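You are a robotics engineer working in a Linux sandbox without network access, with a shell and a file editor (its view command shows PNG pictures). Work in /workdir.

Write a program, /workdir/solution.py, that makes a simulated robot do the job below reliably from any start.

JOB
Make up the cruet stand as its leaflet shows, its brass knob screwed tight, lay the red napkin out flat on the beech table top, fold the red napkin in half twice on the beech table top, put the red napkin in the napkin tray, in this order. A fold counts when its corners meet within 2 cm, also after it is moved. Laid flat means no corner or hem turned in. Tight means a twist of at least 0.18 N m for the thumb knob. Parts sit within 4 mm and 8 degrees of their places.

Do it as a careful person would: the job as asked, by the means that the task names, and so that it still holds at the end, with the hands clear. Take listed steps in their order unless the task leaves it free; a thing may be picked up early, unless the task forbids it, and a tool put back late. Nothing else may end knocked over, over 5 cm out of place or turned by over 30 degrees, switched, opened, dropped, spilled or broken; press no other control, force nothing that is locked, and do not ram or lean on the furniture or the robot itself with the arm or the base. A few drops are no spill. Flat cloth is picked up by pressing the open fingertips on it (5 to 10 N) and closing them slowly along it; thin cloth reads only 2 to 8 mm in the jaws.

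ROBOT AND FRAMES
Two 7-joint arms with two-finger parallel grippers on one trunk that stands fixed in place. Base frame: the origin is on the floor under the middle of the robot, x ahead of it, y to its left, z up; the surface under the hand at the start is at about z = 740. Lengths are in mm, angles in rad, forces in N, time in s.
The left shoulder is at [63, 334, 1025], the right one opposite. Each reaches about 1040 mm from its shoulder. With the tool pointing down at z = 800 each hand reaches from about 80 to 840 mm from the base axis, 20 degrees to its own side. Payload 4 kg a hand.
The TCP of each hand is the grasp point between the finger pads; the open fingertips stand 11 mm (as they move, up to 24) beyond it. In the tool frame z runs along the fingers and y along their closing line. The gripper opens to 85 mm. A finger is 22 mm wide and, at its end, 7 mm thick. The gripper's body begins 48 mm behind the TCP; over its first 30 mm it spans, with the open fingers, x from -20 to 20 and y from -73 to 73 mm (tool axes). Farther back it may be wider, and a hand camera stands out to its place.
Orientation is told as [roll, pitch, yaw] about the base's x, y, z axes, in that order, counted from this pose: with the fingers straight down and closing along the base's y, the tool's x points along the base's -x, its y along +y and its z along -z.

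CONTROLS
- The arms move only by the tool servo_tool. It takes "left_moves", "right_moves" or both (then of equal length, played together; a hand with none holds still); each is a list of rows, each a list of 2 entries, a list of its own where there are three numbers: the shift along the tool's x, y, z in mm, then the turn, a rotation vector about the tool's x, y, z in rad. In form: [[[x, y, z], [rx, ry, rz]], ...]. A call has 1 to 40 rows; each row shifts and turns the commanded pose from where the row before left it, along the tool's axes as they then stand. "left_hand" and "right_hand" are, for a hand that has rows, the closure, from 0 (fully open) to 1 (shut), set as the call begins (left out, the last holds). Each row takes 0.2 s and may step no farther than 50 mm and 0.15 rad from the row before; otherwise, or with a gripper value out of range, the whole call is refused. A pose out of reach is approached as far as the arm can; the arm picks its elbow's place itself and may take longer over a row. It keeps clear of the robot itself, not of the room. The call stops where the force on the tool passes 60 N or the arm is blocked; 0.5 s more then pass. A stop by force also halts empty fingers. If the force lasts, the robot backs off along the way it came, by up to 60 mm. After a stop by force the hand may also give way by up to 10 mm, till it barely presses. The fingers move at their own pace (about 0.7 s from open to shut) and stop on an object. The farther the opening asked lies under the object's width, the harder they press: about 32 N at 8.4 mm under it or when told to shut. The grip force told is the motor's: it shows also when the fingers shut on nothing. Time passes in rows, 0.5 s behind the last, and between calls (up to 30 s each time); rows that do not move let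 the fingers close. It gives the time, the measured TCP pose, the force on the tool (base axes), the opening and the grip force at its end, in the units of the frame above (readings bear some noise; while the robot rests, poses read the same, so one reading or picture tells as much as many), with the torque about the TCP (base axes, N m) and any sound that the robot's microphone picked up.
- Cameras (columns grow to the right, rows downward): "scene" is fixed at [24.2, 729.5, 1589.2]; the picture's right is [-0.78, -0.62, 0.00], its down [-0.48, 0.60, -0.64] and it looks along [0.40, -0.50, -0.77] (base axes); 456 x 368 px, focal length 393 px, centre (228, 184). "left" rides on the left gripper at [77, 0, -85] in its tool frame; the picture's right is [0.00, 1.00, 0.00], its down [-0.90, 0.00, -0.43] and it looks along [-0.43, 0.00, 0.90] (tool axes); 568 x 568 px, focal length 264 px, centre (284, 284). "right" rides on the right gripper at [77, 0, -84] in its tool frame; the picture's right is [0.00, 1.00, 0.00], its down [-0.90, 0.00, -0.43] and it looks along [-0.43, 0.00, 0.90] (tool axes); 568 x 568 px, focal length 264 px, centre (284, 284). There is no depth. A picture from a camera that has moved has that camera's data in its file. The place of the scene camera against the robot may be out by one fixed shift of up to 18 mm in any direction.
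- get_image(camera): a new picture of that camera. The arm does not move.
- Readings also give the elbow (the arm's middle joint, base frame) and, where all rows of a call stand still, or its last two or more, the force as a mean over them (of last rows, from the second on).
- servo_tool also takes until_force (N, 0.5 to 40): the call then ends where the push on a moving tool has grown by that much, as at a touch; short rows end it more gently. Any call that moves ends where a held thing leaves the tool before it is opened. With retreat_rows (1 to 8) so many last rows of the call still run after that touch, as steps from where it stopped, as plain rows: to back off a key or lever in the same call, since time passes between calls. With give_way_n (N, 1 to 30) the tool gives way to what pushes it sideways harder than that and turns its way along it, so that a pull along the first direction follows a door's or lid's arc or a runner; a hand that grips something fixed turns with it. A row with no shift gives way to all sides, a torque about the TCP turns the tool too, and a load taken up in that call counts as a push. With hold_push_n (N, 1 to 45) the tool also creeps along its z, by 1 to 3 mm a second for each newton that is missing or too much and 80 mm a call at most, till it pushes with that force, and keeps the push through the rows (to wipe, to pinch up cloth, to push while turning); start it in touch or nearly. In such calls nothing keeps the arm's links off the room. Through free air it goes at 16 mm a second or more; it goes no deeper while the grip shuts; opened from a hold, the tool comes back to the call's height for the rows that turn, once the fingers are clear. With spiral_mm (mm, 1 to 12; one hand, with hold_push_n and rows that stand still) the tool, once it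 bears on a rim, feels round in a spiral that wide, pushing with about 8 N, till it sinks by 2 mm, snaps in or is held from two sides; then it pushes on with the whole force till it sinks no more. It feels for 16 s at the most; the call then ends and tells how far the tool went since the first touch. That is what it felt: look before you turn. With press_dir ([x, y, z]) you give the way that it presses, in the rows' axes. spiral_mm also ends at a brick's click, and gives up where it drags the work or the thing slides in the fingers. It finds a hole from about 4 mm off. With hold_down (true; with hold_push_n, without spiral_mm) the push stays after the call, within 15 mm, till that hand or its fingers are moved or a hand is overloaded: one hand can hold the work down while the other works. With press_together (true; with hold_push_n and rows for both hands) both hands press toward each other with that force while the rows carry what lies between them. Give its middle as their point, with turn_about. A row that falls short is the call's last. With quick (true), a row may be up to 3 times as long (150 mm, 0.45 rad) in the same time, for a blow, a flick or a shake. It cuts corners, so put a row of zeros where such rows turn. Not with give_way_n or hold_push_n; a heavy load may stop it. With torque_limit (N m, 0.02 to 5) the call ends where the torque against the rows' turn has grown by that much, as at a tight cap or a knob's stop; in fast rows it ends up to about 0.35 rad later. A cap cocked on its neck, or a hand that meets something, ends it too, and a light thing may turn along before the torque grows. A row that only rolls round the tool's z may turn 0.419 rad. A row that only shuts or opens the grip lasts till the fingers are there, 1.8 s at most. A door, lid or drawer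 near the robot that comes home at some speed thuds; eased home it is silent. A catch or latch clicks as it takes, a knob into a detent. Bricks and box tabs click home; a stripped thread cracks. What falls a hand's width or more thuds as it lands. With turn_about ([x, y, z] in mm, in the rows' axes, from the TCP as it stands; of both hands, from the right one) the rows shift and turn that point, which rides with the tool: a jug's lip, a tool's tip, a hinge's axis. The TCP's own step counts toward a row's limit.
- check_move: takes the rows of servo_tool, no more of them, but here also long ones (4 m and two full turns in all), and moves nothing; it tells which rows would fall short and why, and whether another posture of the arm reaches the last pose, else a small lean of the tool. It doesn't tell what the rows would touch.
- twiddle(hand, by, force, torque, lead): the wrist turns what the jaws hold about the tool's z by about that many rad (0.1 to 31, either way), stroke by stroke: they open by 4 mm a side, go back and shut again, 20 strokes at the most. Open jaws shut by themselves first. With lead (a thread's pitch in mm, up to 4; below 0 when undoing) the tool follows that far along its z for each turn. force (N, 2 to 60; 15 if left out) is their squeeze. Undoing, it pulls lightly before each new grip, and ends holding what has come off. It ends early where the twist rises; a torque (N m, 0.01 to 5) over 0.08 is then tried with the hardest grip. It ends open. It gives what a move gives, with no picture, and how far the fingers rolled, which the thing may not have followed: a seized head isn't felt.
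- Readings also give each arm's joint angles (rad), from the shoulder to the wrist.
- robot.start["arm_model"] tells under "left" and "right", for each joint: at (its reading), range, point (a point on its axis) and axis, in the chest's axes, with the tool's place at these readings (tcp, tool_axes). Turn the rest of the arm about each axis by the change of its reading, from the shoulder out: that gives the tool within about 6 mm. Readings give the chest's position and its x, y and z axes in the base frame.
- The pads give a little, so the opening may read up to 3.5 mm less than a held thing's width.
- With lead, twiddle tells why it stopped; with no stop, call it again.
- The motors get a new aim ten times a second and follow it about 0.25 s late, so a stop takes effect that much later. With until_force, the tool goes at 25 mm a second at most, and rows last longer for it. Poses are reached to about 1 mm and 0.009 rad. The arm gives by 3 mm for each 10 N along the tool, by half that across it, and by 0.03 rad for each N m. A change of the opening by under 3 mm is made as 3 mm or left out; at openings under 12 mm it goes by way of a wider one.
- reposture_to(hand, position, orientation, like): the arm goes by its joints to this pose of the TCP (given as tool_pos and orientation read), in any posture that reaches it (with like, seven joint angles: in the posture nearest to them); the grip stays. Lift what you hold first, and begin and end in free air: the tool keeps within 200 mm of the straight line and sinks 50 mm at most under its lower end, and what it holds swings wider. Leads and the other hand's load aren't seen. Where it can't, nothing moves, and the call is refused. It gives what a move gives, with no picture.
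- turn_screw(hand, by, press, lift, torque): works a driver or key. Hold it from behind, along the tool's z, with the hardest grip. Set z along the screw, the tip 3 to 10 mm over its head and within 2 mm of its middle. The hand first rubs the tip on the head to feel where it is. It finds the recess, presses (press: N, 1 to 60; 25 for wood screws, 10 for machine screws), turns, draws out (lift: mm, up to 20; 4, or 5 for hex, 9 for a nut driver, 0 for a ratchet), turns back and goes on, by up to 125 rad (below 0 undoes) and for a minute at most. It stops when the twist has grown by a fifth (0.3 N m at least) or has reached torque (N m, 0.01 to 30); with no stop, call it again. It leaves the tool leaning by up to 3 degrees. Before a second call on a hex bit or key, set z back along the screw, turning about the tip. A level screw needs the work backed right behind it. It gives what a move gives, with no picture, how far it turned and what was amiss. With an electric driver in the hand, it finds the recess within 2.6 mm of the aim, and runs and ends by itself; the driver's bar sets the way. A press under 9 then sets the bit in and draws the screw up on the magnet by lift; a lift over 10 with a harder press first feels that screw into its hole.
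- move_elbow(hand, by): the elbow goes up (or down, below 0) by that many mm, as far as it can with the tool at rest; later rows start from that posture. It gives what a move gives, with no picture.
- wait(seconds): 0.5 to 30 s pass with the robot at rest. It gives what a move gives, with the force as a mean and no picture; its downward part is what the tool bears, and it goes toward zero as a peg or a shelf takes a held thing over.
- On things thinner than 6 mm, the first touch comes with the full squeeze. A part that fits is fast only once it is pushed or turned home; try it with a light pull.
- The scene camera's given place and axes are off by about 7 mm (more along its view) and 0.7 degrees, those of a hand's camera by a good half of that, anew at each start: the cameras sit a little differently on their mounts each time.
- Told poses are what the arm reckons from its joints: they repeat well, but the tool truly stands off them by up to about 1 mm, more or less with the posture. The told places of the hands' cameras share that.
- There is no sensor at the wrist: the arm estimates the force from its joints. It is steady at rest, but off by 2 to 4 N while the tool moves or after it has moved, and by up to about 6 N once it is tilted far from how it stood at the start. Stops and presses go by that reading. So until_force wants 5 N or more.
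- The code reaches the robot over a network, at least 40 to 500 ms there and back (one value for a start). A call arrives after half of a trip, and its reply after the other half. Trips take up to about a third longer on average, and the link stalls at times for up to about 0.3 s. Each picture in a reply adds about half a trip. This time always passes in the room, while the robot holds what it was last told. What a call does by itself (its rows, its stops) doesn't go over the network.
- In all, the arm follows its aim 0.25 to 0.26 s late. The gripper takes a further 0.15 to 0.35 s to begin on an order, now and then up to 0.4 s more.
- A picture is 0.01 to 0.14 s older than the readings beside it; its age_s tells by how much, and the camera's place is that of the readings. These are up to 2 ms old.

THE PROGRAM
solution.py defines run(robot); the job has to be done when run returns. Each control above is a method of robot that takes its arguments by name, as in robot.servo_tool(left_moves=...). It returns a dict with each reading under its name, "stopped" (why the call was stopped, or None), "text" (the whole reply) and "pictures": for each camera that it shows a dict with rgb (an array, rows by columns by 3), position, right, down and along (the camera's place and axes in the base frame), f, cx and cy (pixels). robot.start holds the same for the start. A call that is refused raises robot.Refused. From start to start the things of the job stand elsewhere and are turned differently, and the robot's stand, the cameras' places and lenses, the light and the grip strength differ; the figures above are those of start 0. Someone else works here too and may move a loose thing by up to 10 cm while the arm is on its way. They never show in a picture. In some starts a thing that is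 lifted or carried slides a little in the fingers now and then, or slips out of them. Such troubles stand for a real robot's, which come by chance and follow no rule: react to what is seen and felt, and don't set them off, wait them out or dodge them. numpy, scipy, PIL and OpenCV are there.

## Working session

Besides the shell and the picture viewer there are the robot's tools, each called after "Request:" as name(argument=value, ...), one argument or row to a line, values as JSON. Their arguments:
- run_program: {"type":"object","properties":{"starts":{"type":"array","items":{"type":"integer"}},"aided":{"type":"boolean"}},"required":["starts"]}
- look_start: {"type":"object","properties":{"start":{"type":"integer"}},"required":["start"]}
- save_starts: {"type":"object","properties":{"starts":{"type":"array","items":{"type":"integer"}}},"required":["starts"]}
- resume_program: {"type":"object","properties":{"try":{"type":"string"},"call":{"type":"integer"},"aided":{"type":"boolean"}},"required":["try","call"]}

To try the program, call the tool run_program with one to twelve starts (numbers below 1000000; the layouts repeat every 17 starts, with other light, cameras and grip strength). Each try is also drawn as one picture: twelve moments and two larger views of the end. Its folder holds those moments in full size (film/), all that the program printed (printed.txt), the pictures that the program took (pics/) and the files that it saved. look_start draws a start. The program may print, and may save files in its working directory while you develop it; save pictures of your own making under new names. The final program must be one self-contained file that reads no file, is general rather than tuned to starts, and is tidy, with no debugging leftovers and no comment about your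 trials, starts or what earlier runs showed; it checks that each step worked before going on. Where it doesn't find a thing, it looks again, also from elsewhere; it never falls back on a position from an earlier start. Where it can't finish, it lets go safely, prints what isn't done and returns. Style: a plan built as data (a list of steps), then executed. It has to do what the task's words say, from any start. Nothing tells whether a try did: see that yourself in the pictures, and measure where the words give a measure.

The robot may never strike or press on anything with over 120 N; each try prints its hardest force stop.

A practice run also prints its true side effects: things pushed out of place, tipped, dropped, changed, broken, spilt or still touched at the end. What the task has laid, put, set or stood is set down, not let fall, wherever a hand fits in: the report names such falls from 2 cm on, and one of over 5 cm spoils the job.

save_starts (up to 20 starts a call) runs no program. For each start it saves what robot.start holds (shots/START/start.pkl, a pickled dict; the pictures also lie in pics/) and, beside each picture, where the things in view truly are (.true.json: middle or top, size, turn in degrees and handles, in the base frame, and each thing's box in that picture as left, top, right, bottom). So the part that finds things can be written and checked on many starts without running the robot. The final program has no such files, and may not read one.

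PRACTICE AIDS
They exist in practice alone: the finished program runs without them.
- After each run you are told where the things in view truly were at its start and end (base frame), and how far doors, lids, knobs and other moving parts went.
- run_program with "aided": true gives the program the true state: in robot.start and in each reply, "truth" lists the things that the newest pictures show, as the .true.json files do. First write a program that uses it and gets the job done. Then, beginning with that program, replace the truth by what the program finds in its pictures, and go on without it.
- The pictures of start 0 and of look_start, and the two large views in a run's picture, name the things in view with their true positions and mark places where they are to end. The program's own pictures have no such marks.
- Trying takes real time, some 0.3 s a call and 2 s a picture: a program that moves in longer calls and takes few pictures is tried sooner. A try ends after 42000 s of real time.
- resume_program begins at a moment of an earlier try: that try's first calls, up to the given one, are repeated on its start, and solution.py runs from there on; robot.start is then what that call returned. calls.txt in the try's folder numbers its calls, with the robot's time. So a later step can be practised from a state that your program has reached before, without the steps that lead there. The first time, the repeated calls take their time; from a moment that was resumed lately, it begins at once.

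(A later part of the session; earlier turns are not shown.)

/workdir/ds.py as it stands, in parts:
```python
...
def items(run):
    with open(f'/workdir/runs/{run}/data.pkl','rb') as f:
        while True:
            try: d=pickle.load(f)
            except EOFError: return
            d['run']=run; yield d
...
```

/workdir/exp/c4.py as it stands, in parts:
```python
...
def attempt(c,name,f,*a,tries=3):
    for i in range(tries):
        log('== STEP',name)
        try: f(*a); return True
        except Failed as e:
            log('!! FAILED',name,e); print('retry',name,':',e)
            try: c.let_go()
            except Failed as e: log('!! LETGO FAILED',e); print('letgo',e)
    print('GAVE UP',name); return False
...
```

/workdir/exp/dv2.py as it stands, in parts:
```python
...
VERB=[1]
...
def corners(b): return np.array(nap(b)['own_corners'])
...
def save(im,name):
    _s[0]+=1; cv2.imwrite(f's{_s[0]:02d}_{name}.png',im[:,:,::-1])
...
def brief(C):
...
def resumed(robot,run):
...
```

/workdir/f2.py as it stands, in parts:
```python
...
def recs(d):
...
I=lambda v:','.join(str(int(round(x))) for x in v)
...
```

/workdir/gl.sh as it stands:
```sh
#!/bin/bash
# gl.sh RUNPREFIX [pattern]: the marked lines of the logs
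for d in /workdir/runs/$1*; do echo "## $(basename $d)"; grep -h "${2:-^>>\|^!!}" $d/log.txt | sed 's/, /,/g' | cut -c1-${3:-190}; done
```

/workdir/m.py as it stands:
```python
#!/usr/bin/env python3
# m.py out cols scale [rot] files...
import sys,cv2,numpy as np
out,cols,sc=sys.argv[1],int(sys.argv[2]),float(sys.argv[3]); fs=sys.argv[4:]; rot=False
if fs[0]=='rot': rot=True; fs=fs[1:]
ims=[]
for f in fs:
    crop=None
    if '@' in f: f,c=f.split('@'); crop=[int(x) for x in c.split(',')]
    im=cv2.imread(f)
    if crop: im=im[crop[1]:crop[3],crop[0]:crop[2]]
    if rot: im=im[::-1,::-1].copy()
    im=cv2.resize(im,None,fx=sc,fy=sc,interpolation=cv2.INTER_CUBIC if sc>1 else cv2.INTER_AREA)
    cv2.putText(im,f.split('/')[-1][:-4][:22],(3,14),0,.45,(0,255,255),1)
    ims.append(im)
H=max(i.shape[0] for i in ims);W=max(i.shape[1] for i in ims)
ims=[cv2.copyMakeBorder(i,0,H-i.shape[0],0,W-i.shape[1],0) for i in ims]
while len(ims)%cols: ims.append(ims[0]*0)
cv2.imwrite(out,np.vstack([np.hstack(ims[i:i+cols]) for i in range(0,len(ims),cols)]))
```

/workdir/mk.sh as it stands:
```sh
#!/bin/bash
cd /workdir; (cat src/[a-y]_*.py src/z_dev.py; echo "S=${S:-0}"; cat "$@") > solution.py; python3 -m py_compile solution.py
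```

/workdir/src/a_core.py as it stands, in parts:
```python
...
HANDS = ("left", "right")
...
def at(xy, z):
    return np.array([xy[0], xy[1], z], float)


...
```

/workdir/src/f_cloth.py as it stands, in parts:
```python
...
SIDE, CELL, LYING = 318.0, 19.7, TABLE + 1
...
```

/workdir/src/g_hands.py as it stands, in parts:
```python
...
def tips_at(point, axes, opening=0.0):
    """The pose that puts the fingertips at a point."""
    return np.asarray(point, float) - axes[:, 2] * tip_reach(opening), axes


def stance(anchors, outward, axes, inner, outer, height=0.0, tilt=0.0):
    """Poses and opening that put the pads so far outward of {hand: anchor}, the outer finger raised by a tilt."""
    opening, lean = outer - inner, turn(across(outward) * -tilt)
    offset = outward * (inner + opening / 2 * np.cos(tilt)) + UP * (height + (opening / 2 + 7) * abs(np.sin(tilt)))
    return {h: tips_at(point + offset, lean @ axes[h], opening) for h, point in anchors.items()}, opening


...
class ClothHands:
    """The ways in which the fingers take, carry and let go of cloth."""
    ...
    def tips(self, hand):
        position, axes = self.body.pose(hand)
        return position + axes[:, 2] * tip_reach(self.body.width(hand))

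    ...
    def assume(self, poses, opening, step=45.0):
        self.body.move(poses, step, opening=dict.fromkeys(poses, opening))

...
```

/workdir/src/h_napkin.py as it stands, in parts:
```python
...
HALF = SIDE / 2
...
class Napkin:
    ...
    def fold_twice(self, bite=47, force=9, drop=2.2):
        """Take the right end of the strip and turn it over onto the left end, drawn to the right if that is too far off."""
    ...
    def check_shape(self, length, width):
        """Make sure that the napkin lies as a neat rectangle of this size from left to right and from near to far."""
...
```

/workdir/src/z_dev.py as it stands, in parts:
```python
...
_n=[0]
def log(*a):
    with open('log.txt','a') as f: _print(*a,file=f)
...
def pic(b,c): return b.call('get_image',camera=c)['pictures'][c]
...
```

```bash
cd /workdir; for d in runs/143*; do echo "## $(basename $d): $(grep -h '^>> look\|^>> RESULT\|^>> ==\|^!!' $d/log.txt | sed -E 's/^>> look call [0-9]+ t [0-9.]+ open ([0-9.]+).*/\1/; s/^>> == //; s/ call [0-9]+ real / /; s/^>> //; s/^!! FAILED/!!/' | cut -c1-50 | tr '\n' '|')"; done
```

```text
## 143_start68: cruet done 6 real 12 min|0.32|0.48|0.6|0.9|0.86|0.95|0.98|flat: True 28 min|fold1: True 32 min|check1: True 32 min|RESULT1 5|fold2: True 36 min|check2: True 36 min|RESULT2 58|0.23|0.21|0.3|0.42|0.3|0.38|0.4|0.38|!! TIME CAP|
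## 143_start69: cruet done 6 real 12 min|0.33|0.45|0.77|0.99|flat: True 20 min|fold1: True 23 min|check1: True 23 min|RESULT1 8|fold2: True 28 min|check2: True 28 min|RESULT2 171|0.28|0.25|!! flat 504 the right hand cannot reach [ 656.  -3|flat: False 33 min|0.2|0.32|0.31|0.46|0.91|0.96|0.99|0.72|0.98|flat: True 59 min|!! TIME CAP|
## 143_start70: !! put the salt shaker in its well 202 stopped in |!! put the salt shaker in its well 287 stopped in |cruet done 6 real 16 min|0.32|0.42|0.66|0.96|!! flat 536 the napkin is not in the left hand|flat: False 26 min|0.65|0.57|0.92|0.97|0.97|flat: True 41 min|!! fold1 737 the fingers took too much of the corn|fold1: False 45 min|0.99|flat: True 45 min|fold1: True 50 min|check1: True 50 min|RESULT1 12|fold2: True 55 min|check2: True 55 min|RESULT2 33|0.24|0.34|0.56|!! TIME CAP|
## 143_start71: cruet done 6 real 12 min|0.32|0.52|0.83|0.95|flat: True 21 min|fold1: True 25 min|check1: True 26 min|RESULT1 6|fold2: True 29 min|check2: True 29 min|RESULT2 197|0.28|0.37|0.46|0.34|0.62|0.84|0.94|!! flat 711 the fingers do not get hold of the nap|flat: False 50 min|0.84|0.86|0.95|0.94|0.98|!! TIME CAP|
## 143_start72: cruet done 6 real 13 min|0.32|0.4|0.51|0.83|0.94|0.96|0.97|flat: True 30 min|fold1: True 34 min|check1: True 34 min|RESULT1 12|fold2: True 39 min|check2: True 39 min|RESULT2 73|0.25|0.43|0.5|0.95|flat: True 49 min|fold1: True 53 min|check1: True 54 min|RESULT1 24|0.5|0.47|0.46|!! flat 872 the napkin is not in the left hand|flat: False 62 min|0.47|!! TIME CAP|
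## 143_start73: cruet done 6 real 13 min|0.32|0.36|0.54|0.73|0.72|0.7|0.64|!! flat 512 the napkin is not in the left hand|flat: False 38 min|0.26|0.61|0.88|0.89|0.97|0.98|0.98|!! TIME CAP|
## 143_start74: cruet done 6 real 12 min|0.32|0.61|0.89|0.94|1.0|flat: True 23 min|fold1: True 27 min|check1: True 27 min|RESULT1 28|0.5|0.61|0.94|0.95|0.99|flat: True 43 min|!! fold1 649 the fingers took too much of the corn|fold1: False 46 min|1.0|flat: True 46 min|fold1: True 51 min|check1: True 51 min|RESULT1 32|0.53|0.44|0.96|0.98|!! TIME CAP|
## 143_start75: !! put the salt shaker in its well 209 the salt sh|cruet done 6 real 15 min|0.32|0.45|0.54|0.87|0.94|0.96|flat: True 32 min|fold1: True 36 min|check1: True 36 min|RESULT1 9|fold2: True 42 min|check2: True 42 min|RESULT2 31|pat: True 43 min|RESULT2b 30|stow: True 47 min|check3: True 47 min|RESULT3 35|pat: True 48 min|RESULT3b 35|0.24|0.45|0.48|0.49|0.38|!! TIME CAP|
## 143_start76: cruet done 6 real 16 min|0.32|0.47|0.56|!! flat 369 the napkin is not in the right hand|flat: False 26 min|0.21|0.24|0.27|0.46|0.48|0.91|0.95|0.86|!! flat 619 stopped in row 10 (left hand): the arm|flat: False 51 min|0.86|0.93|0.9|0.74|!! TIME CAP|
## 143_start77: cruet done 6 real 14 min|0.32|0.49|0.54|!! flat 399 the napkin is not in the right hand|flat: False 22 min|0.49|0.92|0.97|0.93|0.98|0.97|0.61|0.68|0.78|0.86|!! flat 787 the napkin would not lie flat|flat: False 57 min|0.87|0.86|!! TIME CAP|
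## 143_start78: !! start the knob on the thread 199 the thumb knob|!! start the knob on the thread 364 the thumb knob|!! start the knob on the thread 548 the thumb knob|cruet done 1 real 19 min|
## 143_start79: !! start the knob on the thread 61 the thumb knob |cruet done 6 real 13 min|0.32|0.4|0.6|0.95|flat: True 22 min|fold1: True 26 min|check1: True 26 min|RESULT1 21|fold2: True 29 min|check2: True 30 min|RESULT2 38|0.26|0.4|0.47|!! flat 592 the napkin is not in the right hand|flat: False 41 min|0.23|0.27|0.3|0.32|0.37|0.36|!! TIME CAP|
```

```bash
cd /workdir; python3 f2.py 143; ./gl.sh 143 'pull [0-9]\|taut2[0-4]' 30 | tr '\n' ' '
```

```text
## 143_start68
strip    A 566,275,741  B-A -5,-1,1  C-A -43,-309,1  D-A -39,-312,0  C-D -4,3,1
scooped  A 562,274,741  B-A -4,-2,1  C-A -44,-262,19  D-A -38,-262,4  C-D -6,0,15  D-tip 21,0,-2 w 2.3 2.3
pulled   A 543,117,741  B-A -4,-2,1  C-A -34,-202,147  D-A -28,-202,132  C-D -6,0,15  D-tip 21,0,-2 w 2.3 2.3
down     A 550,117,741  B-A -4,-1,2  C-A -25,-23,28  D-A -20,-30,14  C-D -5,7,14  D-tip 20,-1,-3 w 2.3 2.1
opened   A 551,117,741  B-A -4,-2,2  C-A -21,-52,23  D-A -23,-60,4  C-D 2,8,19  D-tip 14,-29,-26 w 50.4 49.9
packet   A 552,116,741  B-A -4,-2,1  C-A -6,0,6  D-A -32,-49,4  C-D 26,49,2
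## 143_start69
strip    A 551,255,741  B-A -2,-7,3  C-A -17,-320,1  D-A -18,-315,0  C-D 1,-5,1
scooped  A 549,253,741  B-A -3,-7,3  C-A -16,-278,5  D-A -21,-278,1  C-D 5,0,4  D-tip 20,-4,-4 w 10.7 1.9
pulled   A 554,145,741  B-A -1,-11,3  C-A -24,-210,134  D-A -139,-215,39  C-D 115,5,95  D-tip -91,-8,-95 w 10.7 1.9
down     A 554,145,741  B-A -1,-9,4  C-A -12,-25,15  D-A -123,-118,33  C-D 111,93,-18  D-tip -93,-88,15 w 9.6 1.9
opened   A 554,146,741  B-A -1,-9,4  C-A -6,-35,3  D-A -123,-121,31  C-D 117,86,-28  D-tip -96,-88,0 w 49.6 50.3
packet   A 554,145,741  B-A -1,-8,1  C-A -9,13,22  D-A -126,-112,24  C-D 117,125,-2
## 143_start70
strip    A 553,329,742  B-A -10,5,1  C-A -31,-314,5  D-A -22,-306,2  C-D -9,-8,3
scooped  A 553,329,743  B-A -6,1,0  C-A -47,-267,12  D-A -33,-268,13  C-D -14,1,-1  D-tip 14,-2,10 w 3.0 2.3
pulled   A 535,111,743  B-A -2,-6,0  C-A -42,-195,141  D-A -28,-196,142  C-D -14,1,-1  D-tip 14,-2,10 w 3.0 2.3
down     A 536,110,743  B-A 1,-7,3  C-A -32,-24,24  D-A -18,-25,23  C-D -14,1,1  D-tip 15,3,8 w 3.0 2.3
opened   A 537,109,743  B-A 2,-7,1  C-A -31,-49,19  D-A -10,-25,25  C-D -21,-24,-6  D-tip 21,4,-3 w 50.2 50.5
packet   A 538,109,743  B-A 4,-10,-1  C-A -26,0,11  D-A -3,3,8  C-D -23,-3,3
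## 143_start71
strip    A 548,285,741  B-A -4,-3,4  C-A -7,-316,0  D-A -12,-317,0  C-D 5,1,0
scooped  A 549,286,741  B-A -1,-5,4  C-A -9,-274,10  D-A -21,-275,5  C-D 12,1,5  D-tip 12,-3,-1 w 11.3 1.7
pulled   A 552,160,741  B-A 9,-23,1  C-A -13,-223,138  D-A -70,-261,26  C-D 57,38,112  D-tip -33,-40,-108 w 11.3 1.7
down     A 552,160,741  B-A 10,-23,1  C-A -3,-30,21  D-A -82,-163,25  C-D 79,133,-4  D-tip -55,-132,8 w 11.3 1.7
opened   A 552,160,741  B-A 10,-23,1  C-A -5,-46,4  D-A -94,-168,22  C-D 89,122,-18  D-tip -70,-136,-7 w 49.9 50.5
packet   A 550,165,741  B-A 11,-24,0  C-A 4,14,0  D-A -92,-158,20  C-D 96,172,-20
## 143_start72
strip    A 547,251,741  B-A 8,-4,1  C-A -2,-317,0  D-A 10,-315,0  C-D -12,-2,0
scooped  A 546,250,741  B-A 8,-4,1  C-A -6,-272,0  D-A 12,-273,10  C-D -18,1,-10  D-tip 24,-1,4 w 2.9 2.3
pulled   A 542,147,741  B-A 9,-9,1  C-A -2,-212,128  D-A 16,-213,138  C-D -18,1,-10  D-tip 24,-1,4 w 2.9 2.3
down     A 545,145,741  B-A 9,-8,4  C-A -16,-34,11  D-A 2,-29,19  C-D -18,-5,-8  D-tip 24,2,2 w 2.9 2.3
opened   A 545,145,741  B-A 9,-8,2  C-A -14,-73,4  D-A 4,-71,4  C-D -18,-2,0  D-tip 23,-38,-25 w 50.0 50.4
packet   A 545,145,741  B-A 9,-8,2  C-A -14,-72,4  D-A 4,-70,5  C-D -18,-2,-1
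## 143_start72
strip    A 576,225,741  B-A -10,-22,1  C-A -49,-318,5  D-A -50,-309,0  C-D 1,-9,5
## 143_start74
strip    A 538,159,741  B-A -1,-25,7  C-A 22,-315,3  D-A 7,-292,1  C-D 15,-23,2
## 143_start74
strip    A 552,189,741  B-A -2,-32,0  C-A -8,-312,0  D-A -24,-318,0  C-D 16,6,0
## 143_start75
strip    A 564,230,741  B-A -6,1,4  C-A -29,-308,0  D-A -34,-316,0  C-D 5,8,0
scooped  A 563,229,741  B-A -3,-2,4  C-A -31,-269,16  D-A -37,-269,5  C-D 6,0,11  D-tip 15,-1,-1 w 2.5 1.7
pulled   A 566,134,741  B-A -2,-6,4  C-A -35,-207,145  D-A -41,-207,134  C-D 6,0,11  D-tip 17,0,-1 w 2.5 1.7
down     A 565,139,741  B-A -1,-6,4  C-A -4,-29,25  D-A -10,-34,15  C-D 6,5,10  D-tip 15,0,-2 w 2.5 1.7
opened   A 565,138,741  B-A -1,-5,3  C-A -8,-17,22  D-A -19,-25,20  C-D 11,8,2  D-tip 2,10,-9 w 50.4 49.6
packet   A 565,138,741  B-A -1,-5,4  C-A -10,-3,21  D-A -21,-17,16  C-D 11,14,5
packet   A 565,138,741  B-A 0,-5,3  C-A -10,2,12  D-A -22,-16,14  C-D 12,18,-2
scooped  A 560,148,741  B-A 0,-7,3  C-A -9,0,12  D-A -14,-25,18  C-D 5,25,-6  D-tip 145,-297,-310 w 85.1 3.1
stowed   A 575,-185,746  B-A 0,-14,2  C-A -7,-4,13  D-A -11,-31,14  C-D 4,27,-1
stowed   A 575,-185,746  B-A 0,-14,2  C-A -7,-3,12  D-A -11,-31,14  C-D 4,28,-2
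## 143_start79
strip    A 514,250,741  B-A 6,3,5  C-A 42,-299,9  D-A 33,-316,0  C-D 9,17,9
scooped  A 516,248,741  B-A 7,3,4  C-A 37,-269,18  D-A 23,-270,1  C-D 14,1,17  D-tip 2,0,-4 w 1.9 1.6
pulled   A 536,197,741  B-A 7,3,5  C-A 18,-224,146  D-A 4,-224,129  C-D 14,0,17  D-tip 3,0,-5 w 1.9 1.6
down     A 536,197,741  B-A 5,8,4  C-A -4,-20,27  D-A -17,-31,13  C-D 13,11,14  D-tip 2,-2,-4 w 1.9 1.6
opened   A 536,197,741  B-A 5,8,2  C-A -2,-5,2  D-A -23,-9,19  C-D 21,4,-17  D-tip -6,21,-10 w 49.9 49.6
packet   A 545,194,741  B-A 7,6,2  C-A -3,-5,2  D-A -28,18,12  C-D 25,-23,-10
## 143_start68 >>   taut211  #372 [[444,286,8 >>   taut229  #408 [[461,267,1 >>   taut227  #445 [[458,283,8 >>   taut229  #481 [[449,247,1 >>   taut230  #517 [[471,286,7 >>   pull 150.0 175.4657425155 >>   taut219  #664 [[515,40,92 >>   taut234  #859 [[531,-84,8 ## 143_start69 >>   taut228  #349 [[512,265,8 >>   taut229  #386 [[531,250,8 >>   pull 100.0 203.9464898435 >>   taut215  #612 [[531,-13,1 >>   taut230  #648 [[515,223,1 >>   taut230  #686 [[519,225,1 >>   taut232  #759 [[496,-43,7 >>   taut231  #795 [[508,-71,8 ## 143_start70 >>   taut214  #503 [[485,281,1 >>   taut230  #608 [[504,55,10 >>   taut228  #647 [[561,35,81 >>   taut230  #684 [[496,58,10 >>   taut214  #724 [[494,64,10 >>   taut230  #769 [[499,60,10 >>   pull 200.0 232.9803612856 >>   taut247  #896 [[534,293,1 ## 143_start71 >>   taut209  #325 [[465,238,1 >>   taut228  #363 [[432,273,8 >>   taut228  #408 [[427,272,8 >>   pull 130.0 188.6186874481 >>   taut226  #663 [[506,-25,1 >>   taut216  #741 [[483,-33,8 >>   taut216  #779 [[516,-72,8 >>   taut213  #821 [[492,-61,8 >>   taut229  #860 [[491,1,105 ## 143_start72 >>   taut228  #382 [[438,165,7 >>   taut230  #419 [[469,-46,1 >>   taut228  #457 [[482,-81,8 >>   taut228  #493 [[484,-85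,8 >>   taut228  #530 [[499,-50,1 >>   pull 100.0 210.5092813035 >>   taut248  #703 [[525,-108, >>   taut237  #743 [[491,-51,1 >>   taut231  #801 [[496,-40,1 ## 143_start73 >>   taut241  #364 [[544,138,8 >>   taut249  #397 [[547,156,8 >>   taut245  #584 [[516,-75,8 >>   taut227  #629 [[454,-27,1 >>   taut229  #668 [[494,-35,1 >>   taut230  #706 [[495,-41,1 >>   taut230  #744 [[495,-41,1 >>   taut214  #783 [[452,-29,8 ## 143_start74 >>   taut229  #325 [[492,150,1 >>   taut216  #360 [[497,186,8 >>   taut215  #396 [[492,147,1 >>   taut230  #431 [[488,156,1 >>   taut211  #526 [[473,136,1 >>   taut214  #562 [[460,186,8 >>   taut213  #599 [[467,147,1 >>   taut218  #636 [[451,165,7 >>   taut229  #682 [[484,182,8 >>   taut229  #773 [[458,159,7 >>   taut230  #809 [[467,152,1 >>   taut230  #853 [[458,153,1 ## 143_start75 >>   taut207  #384 [[484,207,8 >>   taut229  #418 [[508,190,1 >>   taut230  #454 [[516,192,1 >>   taut229  #488 [[520,231,7 >>   pull 90.0 183.61228332907 >>   taut216  #686 21 [561,191 >>   taut233  #723 21 [608,190 ## 143_start76 >>   taut212  #554 [[563,181,1 >>   taut213  #598 [[560,196,7 >>   taut246  #660 [[562,-66,1 >>   taut212  #700 [[580,173,1 ## 143_start77 >>   taut217  #430 [[540,140,1 >>   taut231  #473 [[562,172,8 >>   taut231  #508 [[549,187,8 >>   taut231  #545 [[549,151,1 >>   taut230  #582 [[513,155,1 >>   taut220  #654 [[484,104,8 >>   taut214  #698 [[504,-92,1 >>   taut218  #774 [[516,-87,1 >>   taut231  #818 [[518,-83,1 ## 143_start78 ## 143_start79 >>   taut214  #389 [[496,222,1 >>   taut232  #426 [[497,233,1 >>   pull 60.0 240.94884529743 >>   taut243  #558 [[434,-10,8 >>   taut228  #646 [[476,-26,9 >>   taut215  #752 [[569,-15,1 >>   taut235  #788 [[551,-34,8 
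```

```bash
cd /workdir; fs=""; for s in 68 69 70 71 72 75 79; do d=runs/143_start$s; p=$(ls $d/s*_packet.png | head -1); n=$(basename $p | cut -c2-3); n=$((10#$n)); fs="$fs $(ls $d/s$(printf %02d $((n-3)))_* $d/s$(printf %02d $((n-2)))_* $d/s$(printf %02d $((n-1)))_*) $p"; done; python3 - $fs <<'E'
import sys,cv2,numpy as np
ims=[cv2.imread(f) for f in sys.argv[1:]]
out=[]
for f,im in zip(sys.argv[1:],ims):
    if 'scooped' in f: im=im[200:520,124:444]
    out.append(cv2.resize(im,(280,280),interpolation=cv2.INTER_AREA))
cv2.imwrite('/workdir/v/a.png',np.vstack([np.hstack(out[i:i+4]) for i in range(0,len(out),4)]))
E
```

```text
(no output)
```

View /workdir/v/a.png

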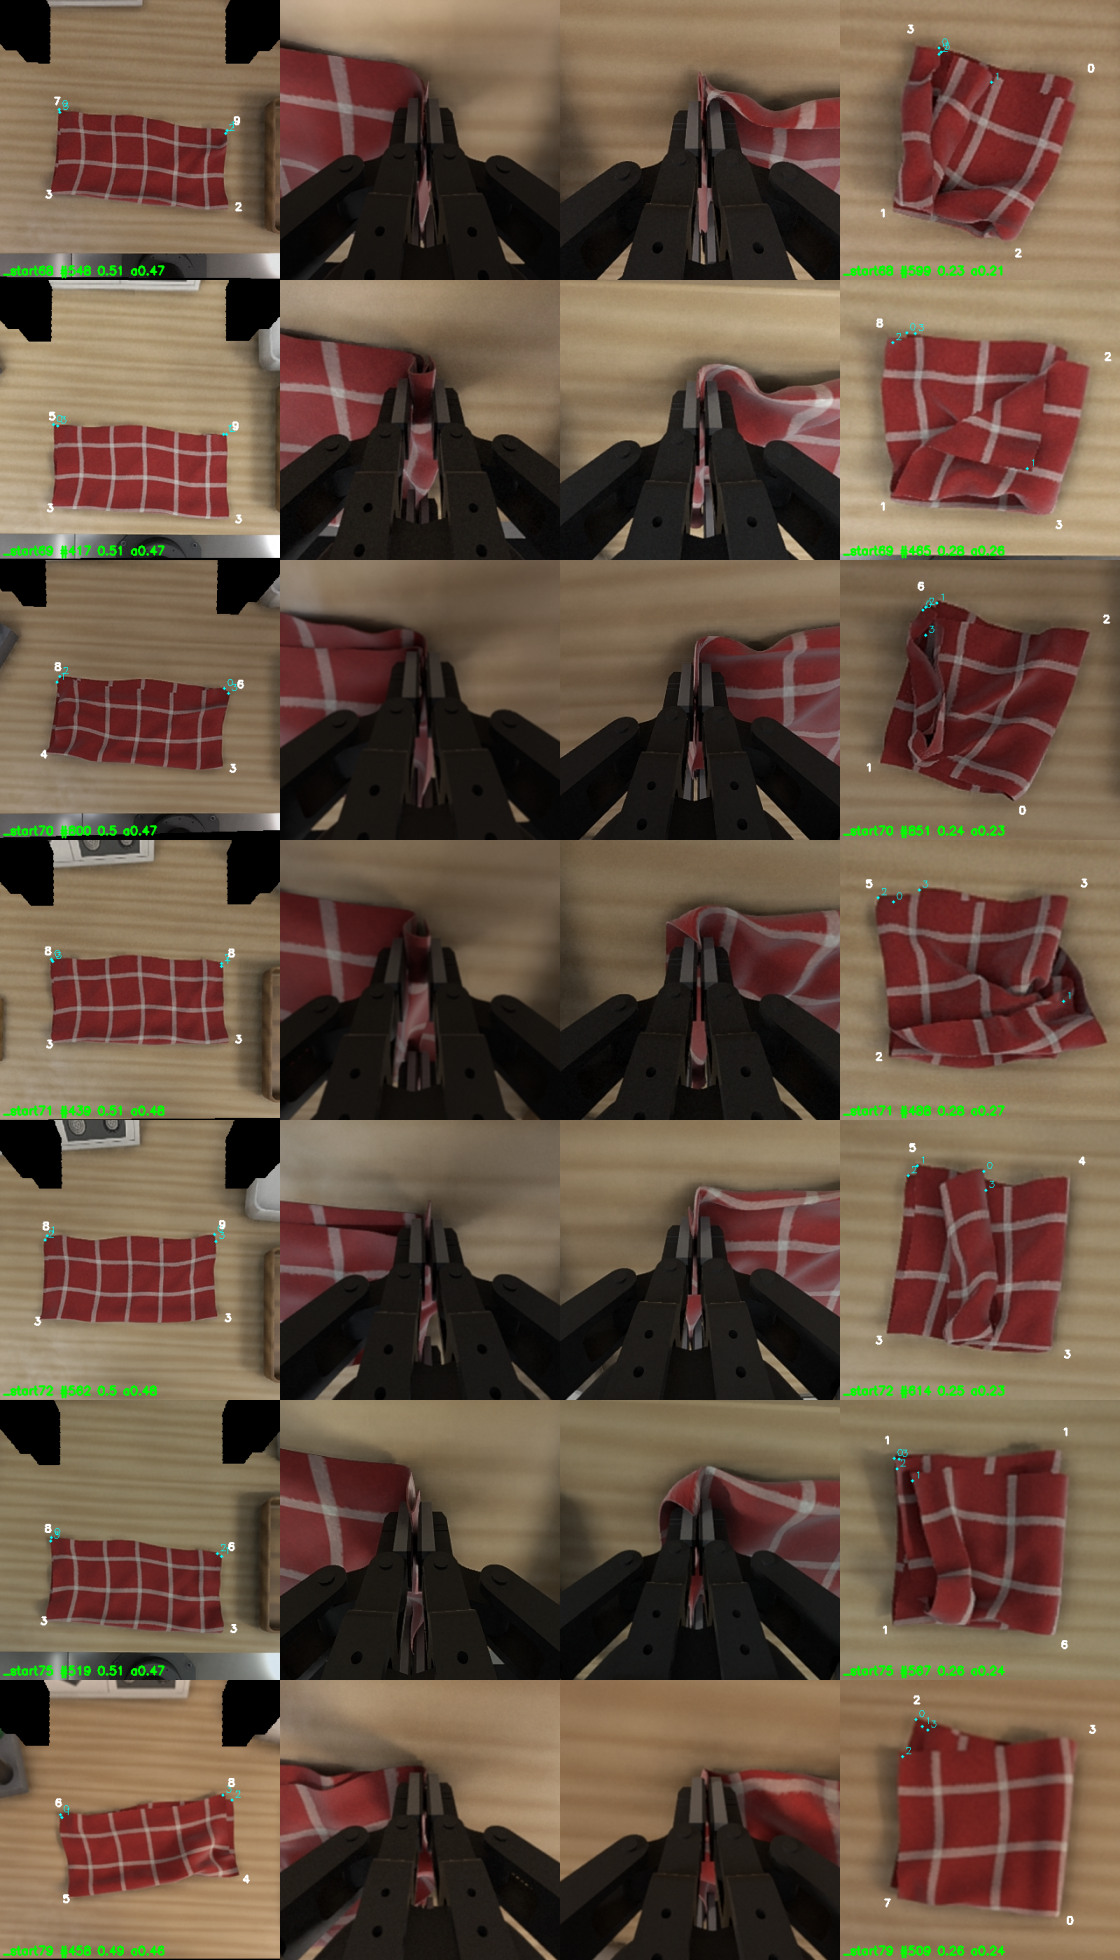

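```bash
cd /workdir; for r in 131 132 133 134 142; do ./gl.sh $r ' down \| opened ' 170; done; python3 f2.py 124 2>/dev/null | grep 'down\|opened\|packet' | cut -c1-130 | head -30; n=$(grep -n ' down ' runs/143_start72/log.txt | head -1 | cut -d: -f1); sed -n "$((n-3)),$((n+12))p" runs/143_start72/log.txt | cut -c1-260; ls exp/old*
```

```text
## 131_start4
>>   down     #87 [[543,132,741],[439,-5,775],[532,107,778],[542,129,742]] tips [([514,103,758],10.4),([424,109,758],2.3)]
>>   opened   #92 [[543,132,741],[437,-11,769],[545,116,760],[542,130,742]] tips [([514,102,770],50.5),([424,107,771],50.5)]
## 132_start4
>>   down     #33 order 0312 [548,131,742] [[0,-4,1],[-3,-36,14],[-1,-28,27]] SPREAD 38 36 tips [([524,95,756],2.3),([435,94,758],2.9)]
>>   opened   #38 order 0321 [549,131,741] [[-1,-4,1],[4,-29,22],[1,-34,24]] SPREAD 41 34 tips [([524,93,768],50.5),([436,93,770],49.9)]
## 133_start4
>>   down     #33 order 0312 [564,122,741] [[-1,-4,1],[-9,-33,16],[2,-18,35]] SPREAD 39 34 tips [([535,92,758],2.9),([443,98,758],2.0)]
>>   opened   #38 order 0321 [564,122,741] [[-1,-3,1],[6,-8,33],[-9,-30,36]] SPREAD 47 31 tips [([536,90,770],49.6),([443,96,770],49.9)]
## 134_start4
>>   down     #32 order 0312 [557,131,741] [[-2,-3,1],[-5,-34,16],[1,-16,39]] SPREAD 42 34 tips [([531,98,759],2.3),([440,100,758],2.0)]
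>>   opened   #37 order 0321 [557,131,741] [[-2,-3,1],[8,-9,23],[-4,-30,27]] SPREAD 40 30 tips [([531,96,771],50.5),([440,97,771],49.9)]
## 142_start4
>>   down     #96 order 3012 [561,147,741] [[11,-10,2],[4,-38,13],[6,-23,38]] SPREAD 44 38 tips [([548,109,758],2.3),([457,97,757],2.3)]
>>   opened   #101 order 3021 [561,147,741] [[12,-11,1],[8,-18,16],[5,-40,22]] SPREAD 45 40 tips [([551,107,771],50.5),([461,95,768],50.5)]
#105   pic left [[610.0, -124.0, 759.0], [573.0, -307.0, 756.0], [730.0, -357.0, 757.0], [742.0, -178.0, 757.0]] 0.32
#106 241.6 servo L2 [539.7, 253.9, 950.7] [0.0, 0.0, 0.0] q[1.5, 0.5, 1.2, 2.6] F[-1, 1, -1] w85.1 g0.1  [1s] 
#107   pic left [[610.0, -124.0, 759.0], [573.0, -307.0, 756.0], [730.0, -357.0, 757.0], [742.0, -178.0, 757.0]] 0.32
== STEP screw the knob down 107
#108 243.8 servo L2 [550.7, 178.4, 950.6] [0.0, 0.0, 0.0] q[1.4, 0.5, 1.3, 2.5] F[-1, 0, -1] w85.1 g0.0  [1s] 
#109   pic left [[610.0, -124.0, 759.0], [573.0, -307.0, 756.0], [730.0, -357.0, 757.0], [742.0, -178.0, 757.0]] 0.32
#110 246.2 servo L4 [550.5, 327.3, 950.4] [-0.0, 0.0, 0.0] q[1.5, 0.5, 1.2, 2.7] F[0, 0, -2] w85.1 g0.0  [1s] 
#111   pic left [[610.0, -124.0, 759.0], [573.0, -307.0, 756.0], [730.0, -357.0, 757.0], [742.0, -178.0, 757.0]] 0.32
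#112 247.3 servo L2 [539.7, 253.2, 950.6] [0.0, 0.0, 0.0] q[1.5, 0.5, 1.2, 2.6] F[-2, 0, -1] w85.1 g0.1  [1s] 
#113   pic left [[610.0, -124.0, 759.0], [573.0, -307.0, 756.0], [730.0, -357.0, 757.0], [742.0, -178.0, 757.0]] 0.32
#114 250.9 servo L1 [564.8, 253.1, 921.2] [0.0, 0.0, 0.0] q[1.4, 0.5, 1.2, 2.6] F[-1, 0, -1] w44.5 g0.0  [2s] 
#115 253.0 servo L2 [565.2, 253.1, 883.4] [0.0, 0.0, 0.0] q[1.5, 0.5, 1.1, 2.6] F[-1, 1, 0] w44.5 g0.1  [1s] 
#116 253.8 servo L1 [565.1, 252.9, 883.6] [-0.0, -0.01, 0.0] q[1.5, 0.5, 1.1, 2.6] F[-1, 0, -1] w44.5 g0.1  [1s] 
#117 254.6 servo L1 [565.2, 252.7, 882.1] [0.0, 0.0, -0.0] q[1.5, 0.5, 1.1, 2.6] F[0, 0, 0] w44.5 g0.1  [1s] 
#118 255.4 servo L1 [565.5, 251.8, 883.1] [0.0, -0.0, 0.0] q[1.5, 0.5, 1.1, 2.6] F[-1, 0, -1] w44.5 g0.0  [1s] 
#119 256.2 servo L1 [565.3, 252.8, 881.9] [0.0, -0.0, 0.0] q[1.5, 0.5, 1.1, 2.6] F[-2, 0, -1] w44.5 g0.1  [1s] 
exp/old_classical.txt
exp/old_foldline.txt
exp/old_g_hands2.txt
exp/old_g_napkin.txt
exp/old_h_napkin2.txt
exp/old_halve.txt
exp/old_hands2.txt
exp/old_hands3.txt
exp/old_hands4.txt
exp/old_napkin2.txt
exp/old_napkin3.txt
exp/old_napkin4.txt
exp/old_slay1.txt
exp/old_slay2.txt
```

```bash
cd /workdir; cat exp/var.py; cat > exp/o0.py <<'E'
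# common part of fold-2 experiments on run 143's strips
VERB[0]=2
ST=int(_os.getcwd().split('start')[-1]) if 'start' in _os.getcwd() else 0
def begin(robot):
    log('>> began',_time.strftime('%H:%M:%S'),_os.getcwd())
    return resumed(robot,f'143_start{ST}')
def both(b,name):
    ims=[pic(b,h)['rgb'][190:400,130:440] for h in HANDS]; save(np.ascontiguousarray(np.hstack(ims)),name)
    log(f'>>   {name:8s} #{_n[0]}',*brief(corners(b)))
E
cat > exp/o1.py <<'E'
def slip_out(self, ahead, upright, level):
    b=self.body
    held, axes = {h: self.tips(h) for h in self.holding}, {h: self.body.aim[h][1] for h in self.holding}
    upper, self.holding = {h: r[:, 1] * np.sign(r[2, 1]) for h, r in axes.items()}, ()
    both(b,'r_down')
    for opening, by in ((16, 0), (32, 0), (50, 0), (50, 20)):
        self.assume({h: tips_at(held[h] + upper[h] * opening / 2 + by * ahead, axes[h], opening) for h in held}, opening, 5 if by else 45)
        both(b,f'r_{opening}_{by}')
    for inner, height in ((-16, 10), (0, 7), (20, 5), (40, 4), (46, 70)):
        poses, _ = stance({h: at(p, level) for h, p in held.items()}, ahead, upright, inner, inner + 50, height)
        self.assume(poses, 50, 5 if height < 20 else 20)
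        both(b,f'r_b{inner}')
ClothHands.slip_out=slip_out
def run(robot):
    nk,b=begin(robot)
    nk.check_shape(SIDE,HALF); nk.fold_twice(); nk.check_shape(HALF,HALF); log('>> ended',_time.strftime('%H:%M:%S'))
E
./mk.sh exp/dv2.py exp/o0.py exp/o1.py; sed -n '559,564p' runs/143_start72/calls.txt
```

```text
def variant(VARS):
    i=int(open('/workdir/var.txt').read()); open('/workdir/var.txt','w').write(str(i+1)); log('>> VARIANT',VARS[i%len(VARS)]); return VARS[i%len(VARS)]
559 1111.2 s servo_tool
560 1116.4 s servo_tool
561 1117.2 s servo_tool
562 1117.3 s get_image
563 1120.0 s servo_tool
564 1125.7 s servo_tool
```

Request:
resume_program(
  try="143_start72",
  call=561,
  aided=true,
)

```text
start 72: the program ran to its end; ended at 1181 s after 68 calls; force stops 0; side effects: none; picture: runs/144_start72/film.png
truly, at the start (base frame, mm): cruet stand middle [565.0, 253.0, 803.0], turned -69.0 degrees; handle post middle [419.0, 491.0, 796.0], turned -93.0 degrees; salt shaker middle [400.0, 207.0, 778.0], turned 45.0 degrees; pepper shaker middle [279.0, 488.0, 778.0], turned 118.0 degrees; sesame oil cruet middle [468.0, 397.0, 784.0], turned -160.0 degrees; rice vinegar cruet middle [373.0, 306.0, 784.0], turned 91.0 degrees; thumb knob middle [346.0, 537.0, 756.0], turned 165.0 degrees; red napkin middle [661.0, -243.0, 770.0], its own corners [[610.0, -124.0, 759.0], [573.0, -307.0, 756.0], [730.0, -357.0, 757.0], [742.0, -178.0, 757.0]], 32% lying open; beech table top top [598.0, 50.0, 740.0], turned -90.0 degrees; napkin tray top [408.0, -270.0, 745.0], turned -90.0 degrees; peg board middle [389.0, 492.0, 755.0], turned -93.0 degrees; napkin tray middle [408.0, -270.0, 754.0], turned -90.0 degrees; leaflet middle [800.0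, 292.0, 873.0], turned -86.0 degrees; linen basket middle [659.0, -244.0, 758.0], turned -95.0 degrees
truly, at the end (base frame, mm): cruet stand middle [567.0, 444.0, 803.0], turned -69.0 degrees; handle post middle [566.0, 445.0, 810.0], turned -69.0 degrees; salt shaker middle [515.0, 466.0, 790.0], turned 31.0 degrees; pepper shaker middle [544.0, 393.0, 790.0], turned -159.0 degrees; sesame oil cruet middle [588.0, 496.0, 796.0], turned 88.0 degrees; rice vinegar cruet middle [617.0, 421.0, 796.0], turned -119.0 degrees; thumb knob middle [567.0, 444.0, 865.0], turned 163.0 degrees; red napkin middle [465.0, 72.0, 746.0], its own corners [[545.0, 151.0, 755.0], [551.0, 135.0, 742.0], [542.0, 143.0, 741.0], [532.0, 138.0, 757.0]], 26% lying open; beech table top top [598.0, 50.0, 740.0], turned -90.0 degrees; napkin tray top [408.0, -270.0, 745.0], turned -90.0 degrees; peg board middle [389.0, 492.0, 755.0], turned -93.0 degrees; leaflet middle [800.0, 292.0, 873.0], turned -86.0 degrees
```

Request:
resume_program(
  try="143_start69",
  call=416,
  aided=true,
)

```text
start 69: the program ran to its end; ended at 1028 s after 69 calls; force stops 0; side effects: none; picture: runs/145_start69/film.png
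truly, at the start (base frame, mm): cruet stand middle [659.0, 187.0, 803.0], turned -142.0 degrees; handle post middle [492.0, 449.0, 796.0], turned -94.0 degrees; salt shaker middle [414.0, 209.0, 778.0], turned 176.0 degrees; pepper shaker middle [530.0, 344.0, 778.0], turned -1.0 degrees; sesame oil cruet middle [402.0, 363.0, 784.0], turned -102.0 degrees; rice vinegar cruet middle [408.0, 119.0, 784.0], turned 19.0 degrees; thumb knob middle [589.0, 456.0, 751.0], turned 152.0 degrees; red napkin middle [741.0, -240.0, 770.0], its own corners [[677.0, -126.0, 759.0], [661.0, -313.0, 756.0], [822.0, -345.0, 757.0], [815.0, -165.0, 757.0]], 33% lying open; beech table top top [698.0, 50.0, 740.0], turned -90.0 degrees; napkin tray top [508.0, -270.0, 745.0], turned -90.0 degrees; napkin tray middle [508.0, -270.0, 754.0], turned -90.0 degrees; peg board middle [462.0, 451.0, 755.0], turned -94.0 degrees; linen basket middle [740.0, -241.0, 758.0], turned -89.0 degrees
truly, at the end (base frame, mm): cruet stand middle [661.0, 445.0, 803.0], turned -142.0 degrees; handle post middle [660.0, 445.0, 810.0], turned -98.0 degrees; salt shaker middle [668.0, 500.0, 790.0], turned 71.0 degrees; pepper shaker middle [605.0, 452.0, 790.0], turned -11.0 degrees; sesame oil cruet middle [716.0, 438.0, 796.0], turned 79.0 degrees; rice vinegar cruet middle [654.0, 390.0, 796.0], turned 101.0 degrees; thumb knob middle [661.0, 445.0, 865.0], turned 121.0 degrees; red napkin middle [465.0, 68.0, 747.0], its own corners [[558.0, 131.0, 741.0], [406.0, 32.0, 768.0], [552.0, 143.0, 759.0], [557.0, 120.0, 742.0]], 27% lying open; beech table top top [698.0, 50.0, 740.0], turned -90.0 degrees; napkin tray top [508.0, -270.0, 745.0], turned -90.0 degrees; peg board middle [462.0,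 451.0, 755.0], turned -94.0 degrees; leaflet middle [898.0, 199.0, 873.0], turned -91.0 degrees
```

```bash
cd /workdir; ./gl.sh 144 '' 150; ./gl.sh 145 '' 150 | head -12; python3 m.py v/a.png 2 1 runs/144*/s*_r_*.png; ls runs | tail -4
```

```text
## 144_start72
>> began 12:56:54 /workdir/runs/144_start72
>> strip call 3 t 1118.8 open 0.5 area 0.482 21 [547,251,741] [8,-4,1] 03 [557,-64,741] [-12,-2,0]
>>   size [327. 162.] 0.96
>>   pull 100.0 210.15081224845437
>>   shifts [-1.0,-1.0] [4.0,1.0]
>>   scooped  #22 21 [547,249,741] [8,-5,1] 30 [544,-22,741] [13,-1,9] tips [([533,-22,746],2.9),([429,-19,747],2.3)]
>>   pulled   #25 21 [541,143,741] [8,-8,1] 30 [543,-65,870] [13,-1,8] tips [([533,-65,874],2.9),([429,-63,874],2.3)]
>>   goals [550,145,741] [401,152,741]
>>   goals [551,144,741] [403,151,741]
>>   down     #34 order 2130 [542,143,741] [[9,-8,4],[-9,-35,11],[5,-30,19]] SPREAD 37 36 tips [([523,110,757],2.9),([420,102,757],2.3)]
>>   r_down   #36 order 2130 [542,143,741] [[9,-8,4],[-9,-35,11],[5,-30,19]] SPREAD 37 36
>>   r_16_0   #39 order 2130 [542,143,741] [[9,-8,3],[-10,-45,22],[7,-37,32]] SPREAD 51 46
>>   r_32_0   #42 order 2103 [542,143,741] [[9,-8,3],[8,-37,29],[-11,-46,33]] SPREAD 57 47
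>>   r_50_0   #45 order 2103 [542,143,741] [[9,-8,3],[8,-37,29],[-11,-46,33]] SPREAD 57 47
>>   r_50_20  #48 order 2103 [542,143,741] [[9,-8,3],[6,-24,22],[-10,-30,24]] SPREAD 39 31
>>   r_b-16   #51 order 2103 [542,143,741] [[9,-8,1],[4,2,17],[-10,-15,21]] SPREAD 28 22
>>   r_b0     #54 order 2103 [542,143,741] [[9,-8,1],[4,2,17],[-10,-15,21]] SPREAD 28 22
>>   r_b20    #57 order 2130 [542,143,741] [[9,-8,1],[-11,-5,15],[4,2,17]] SPREAD 24 20
>>   r_b40    #60 order 2103 [542,143,741] [[9,-8,1],[3,11,11],[-10,-5,16]] SPREAD 24 20
>>   r_b46    #63 order 2103 [542,143,741] [[9,-8,1],[3,8,14],[-10,-5,16]] SPREAD 24 19
>> packet call 68 t 1180.9 open 0.26 area 0.245 order 2103 [542,143,741] [[9,-8,1],[3,8,14],[-10,-5,16]] SPREAD 24 19
>>   size [165. 162.] 0.98
>> ended 12:59:54
## 145_start69
>> began 13:20:47 /workdir/runs/145_start69
>> strip call 3 t 950.0 open 0.51 area 0.476 03 [551,255,741] [-2,-7,3] 12 [533,-60,741] [1,-5,1]
>>   size [334. 159.] 0.95
>>   pull 100.0 203.27407583426543
>>   shifts [1.0,1.0] [9.0,2.0]
>>   scooped  #23 03 [550,253,741] [-1,-9,3] 12 [527,-25,743] [6,1,4] tips [([508,-21,746],10.4),([407,-22,748],3.0)]
>>   pulled   #26 [[557,131,741],[403,-111,777],[530,-65,877],[557,117,744]] tips [([505,-63,875],10.4),([404,-66,874],2.2)]
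>>   goals [558,132,741] [418,162,741]
>>   goals [559,133,741] [423,157,741]
>>   down     #35 [[557,132,741],[405,17,776],[544,96,762],[556,120,745]] tips [([526,103,759],6.7),([425,106,758],2.2)]
>>   r_down   #37 [[557,132,741],[405,17,776],[544,96,762],[556,120,745]]
143_start78
143_start79
144_start72
145_start69
```

View /workdir/v/a.png

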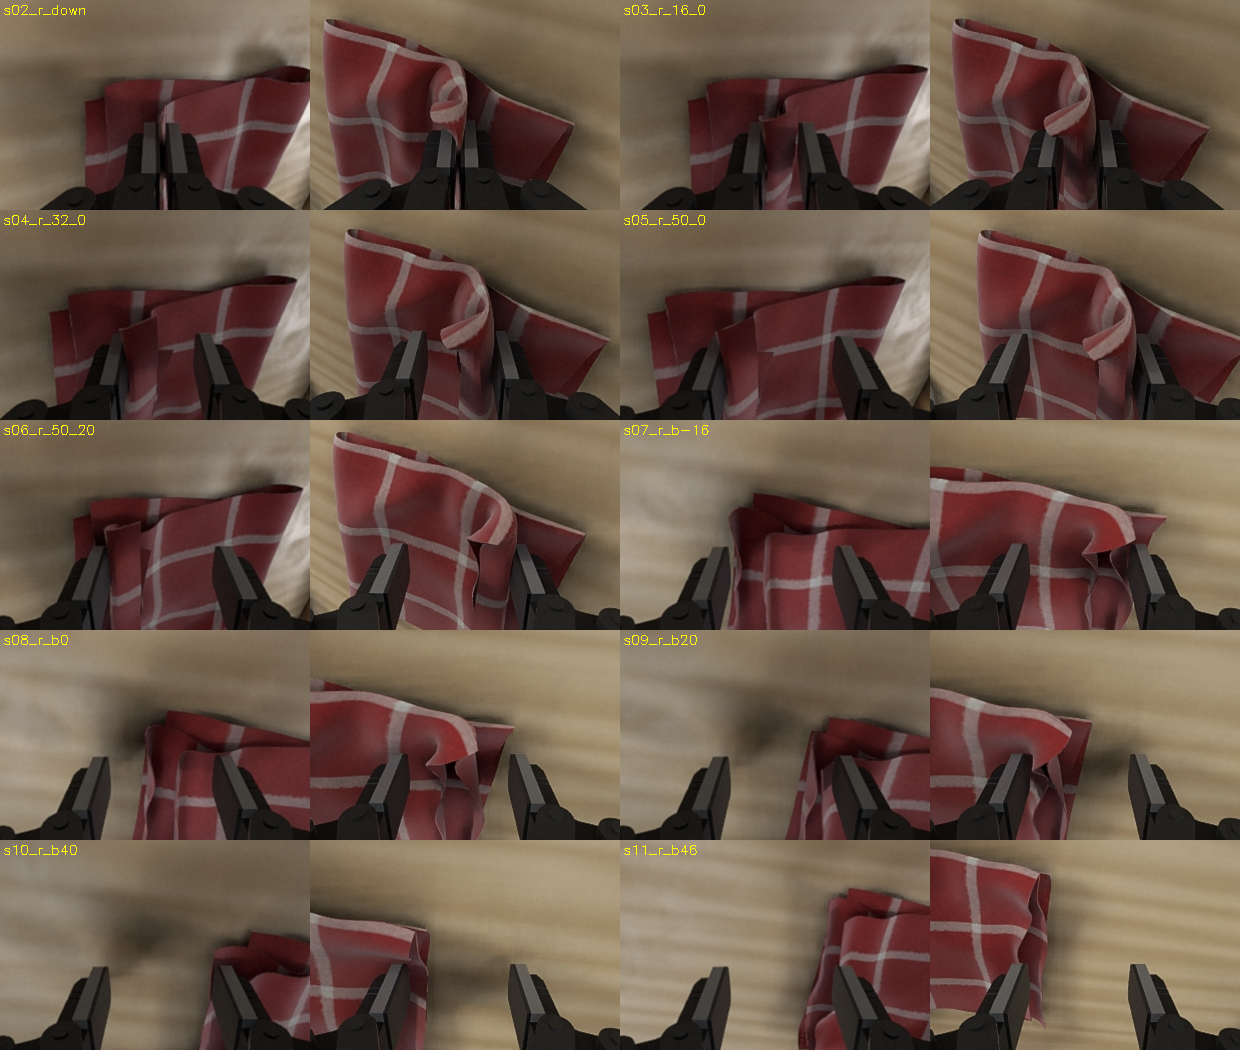

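```bash
cd /workdir; cat > f1.py <<'E'
import re,sys,glob,numpy as np
from f2 import recs,I
for d in sorted(glob.glob(f'runs/{sys.argv[1]}*')):
    L=open(d+'/log.txt').read().split('\n'); R=None; on=False
    for l in L:
        if l.startswith('== STEP'): on='fold1' in l or l.split(' ',2)[2].startswith('fold the napkin in half ') and 'again' not in l; goals=[]; out=[]
        if not on: continue
        m=re.match(r'>> +([a-z]+)(\d*) +#(\d+)',l)
        if l.startswith('>>   goals'): goals=np.array([eval(x) for x in re.findall(r'\[.*?\]',l)])
        if l.startswith('>>   missed'): out.append('miss')
        if not m: continue
        R=R or recs(d); C=R[max(i for i in R if i<=int(m[3]))]; t=re.findall(r'\(\[(.*?)\], ([\d.]+)\)',l); tips=np.array([eval(x[0]) for x in t])
        if m[1]=='pinched': top=[int(np.argmin(np.linalg.norm(C-p,axis=1))) for p in tips]; out.append(f'top{top} pin '+' '.join(I(C[k]-p) for k,p in zip(top,tips))+f' w{t[0][1]},{t[1][1]}')
        if m[1]=='taut': out.append(f'taut{m[2]} '+' '.join(I(C[k]-p) for k,p in zip(top,tips)))
        if m[1]=='laid': out.append('laid '+' '.join(I(C[k]-p) for k,p in zip(top,tips)))
        if m[1]=='unpinched':
            bot=sorted(set(range(4))-set(top),key=lambda k:-C[k][1])
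            print(d[-2:],*out,'| bot-goal',*[I(C[k]-g) for k,g in zip(bot,goals)],'| top-goal',*[I(C[k]-g) for k,g in zip(top,goals)],'gw',int(np.linalg.norm(goals[0]-goals[1])))
E
python3 f1.py 143
```

```text
68 top[3, 2] pin 6,16,-1 6,-13,-2 w2.1,2.1 taut230 6,4,-17 5,-11,-14 laid 8,14,-7 5,-13,-9 | bot-goal -1,1,0 -2,-4,0 | top-goal -7,1,1 -7,-1,1 gw 308
69 top[3, 2] pin 10,12,-1 13,-13,-1 w2.2,1.9 taut229 9,5,-15 14,-2,-16 laid 11,13,-5 16,-11,-9 | bot-goal -1,9,-1 2,1,0 | top-goal -3,1,3 3,-3,0 gw 308Traceback (most recent call last):
  File "/workdir/f1.py", line 18, in <module>
    print(d[-2:],*out,'| bot-goal',*[I(C[k]-g) for k,g in zip(bot,goals)],'| top-goal',*[I(C[k]-g) for k,g in zip(top,goals)],'gw',int(np.linalg.norm(goals[0]-goals[1])))
                                                                                                                                                      ~~~~~^^^
IndexError: list index out of range
```

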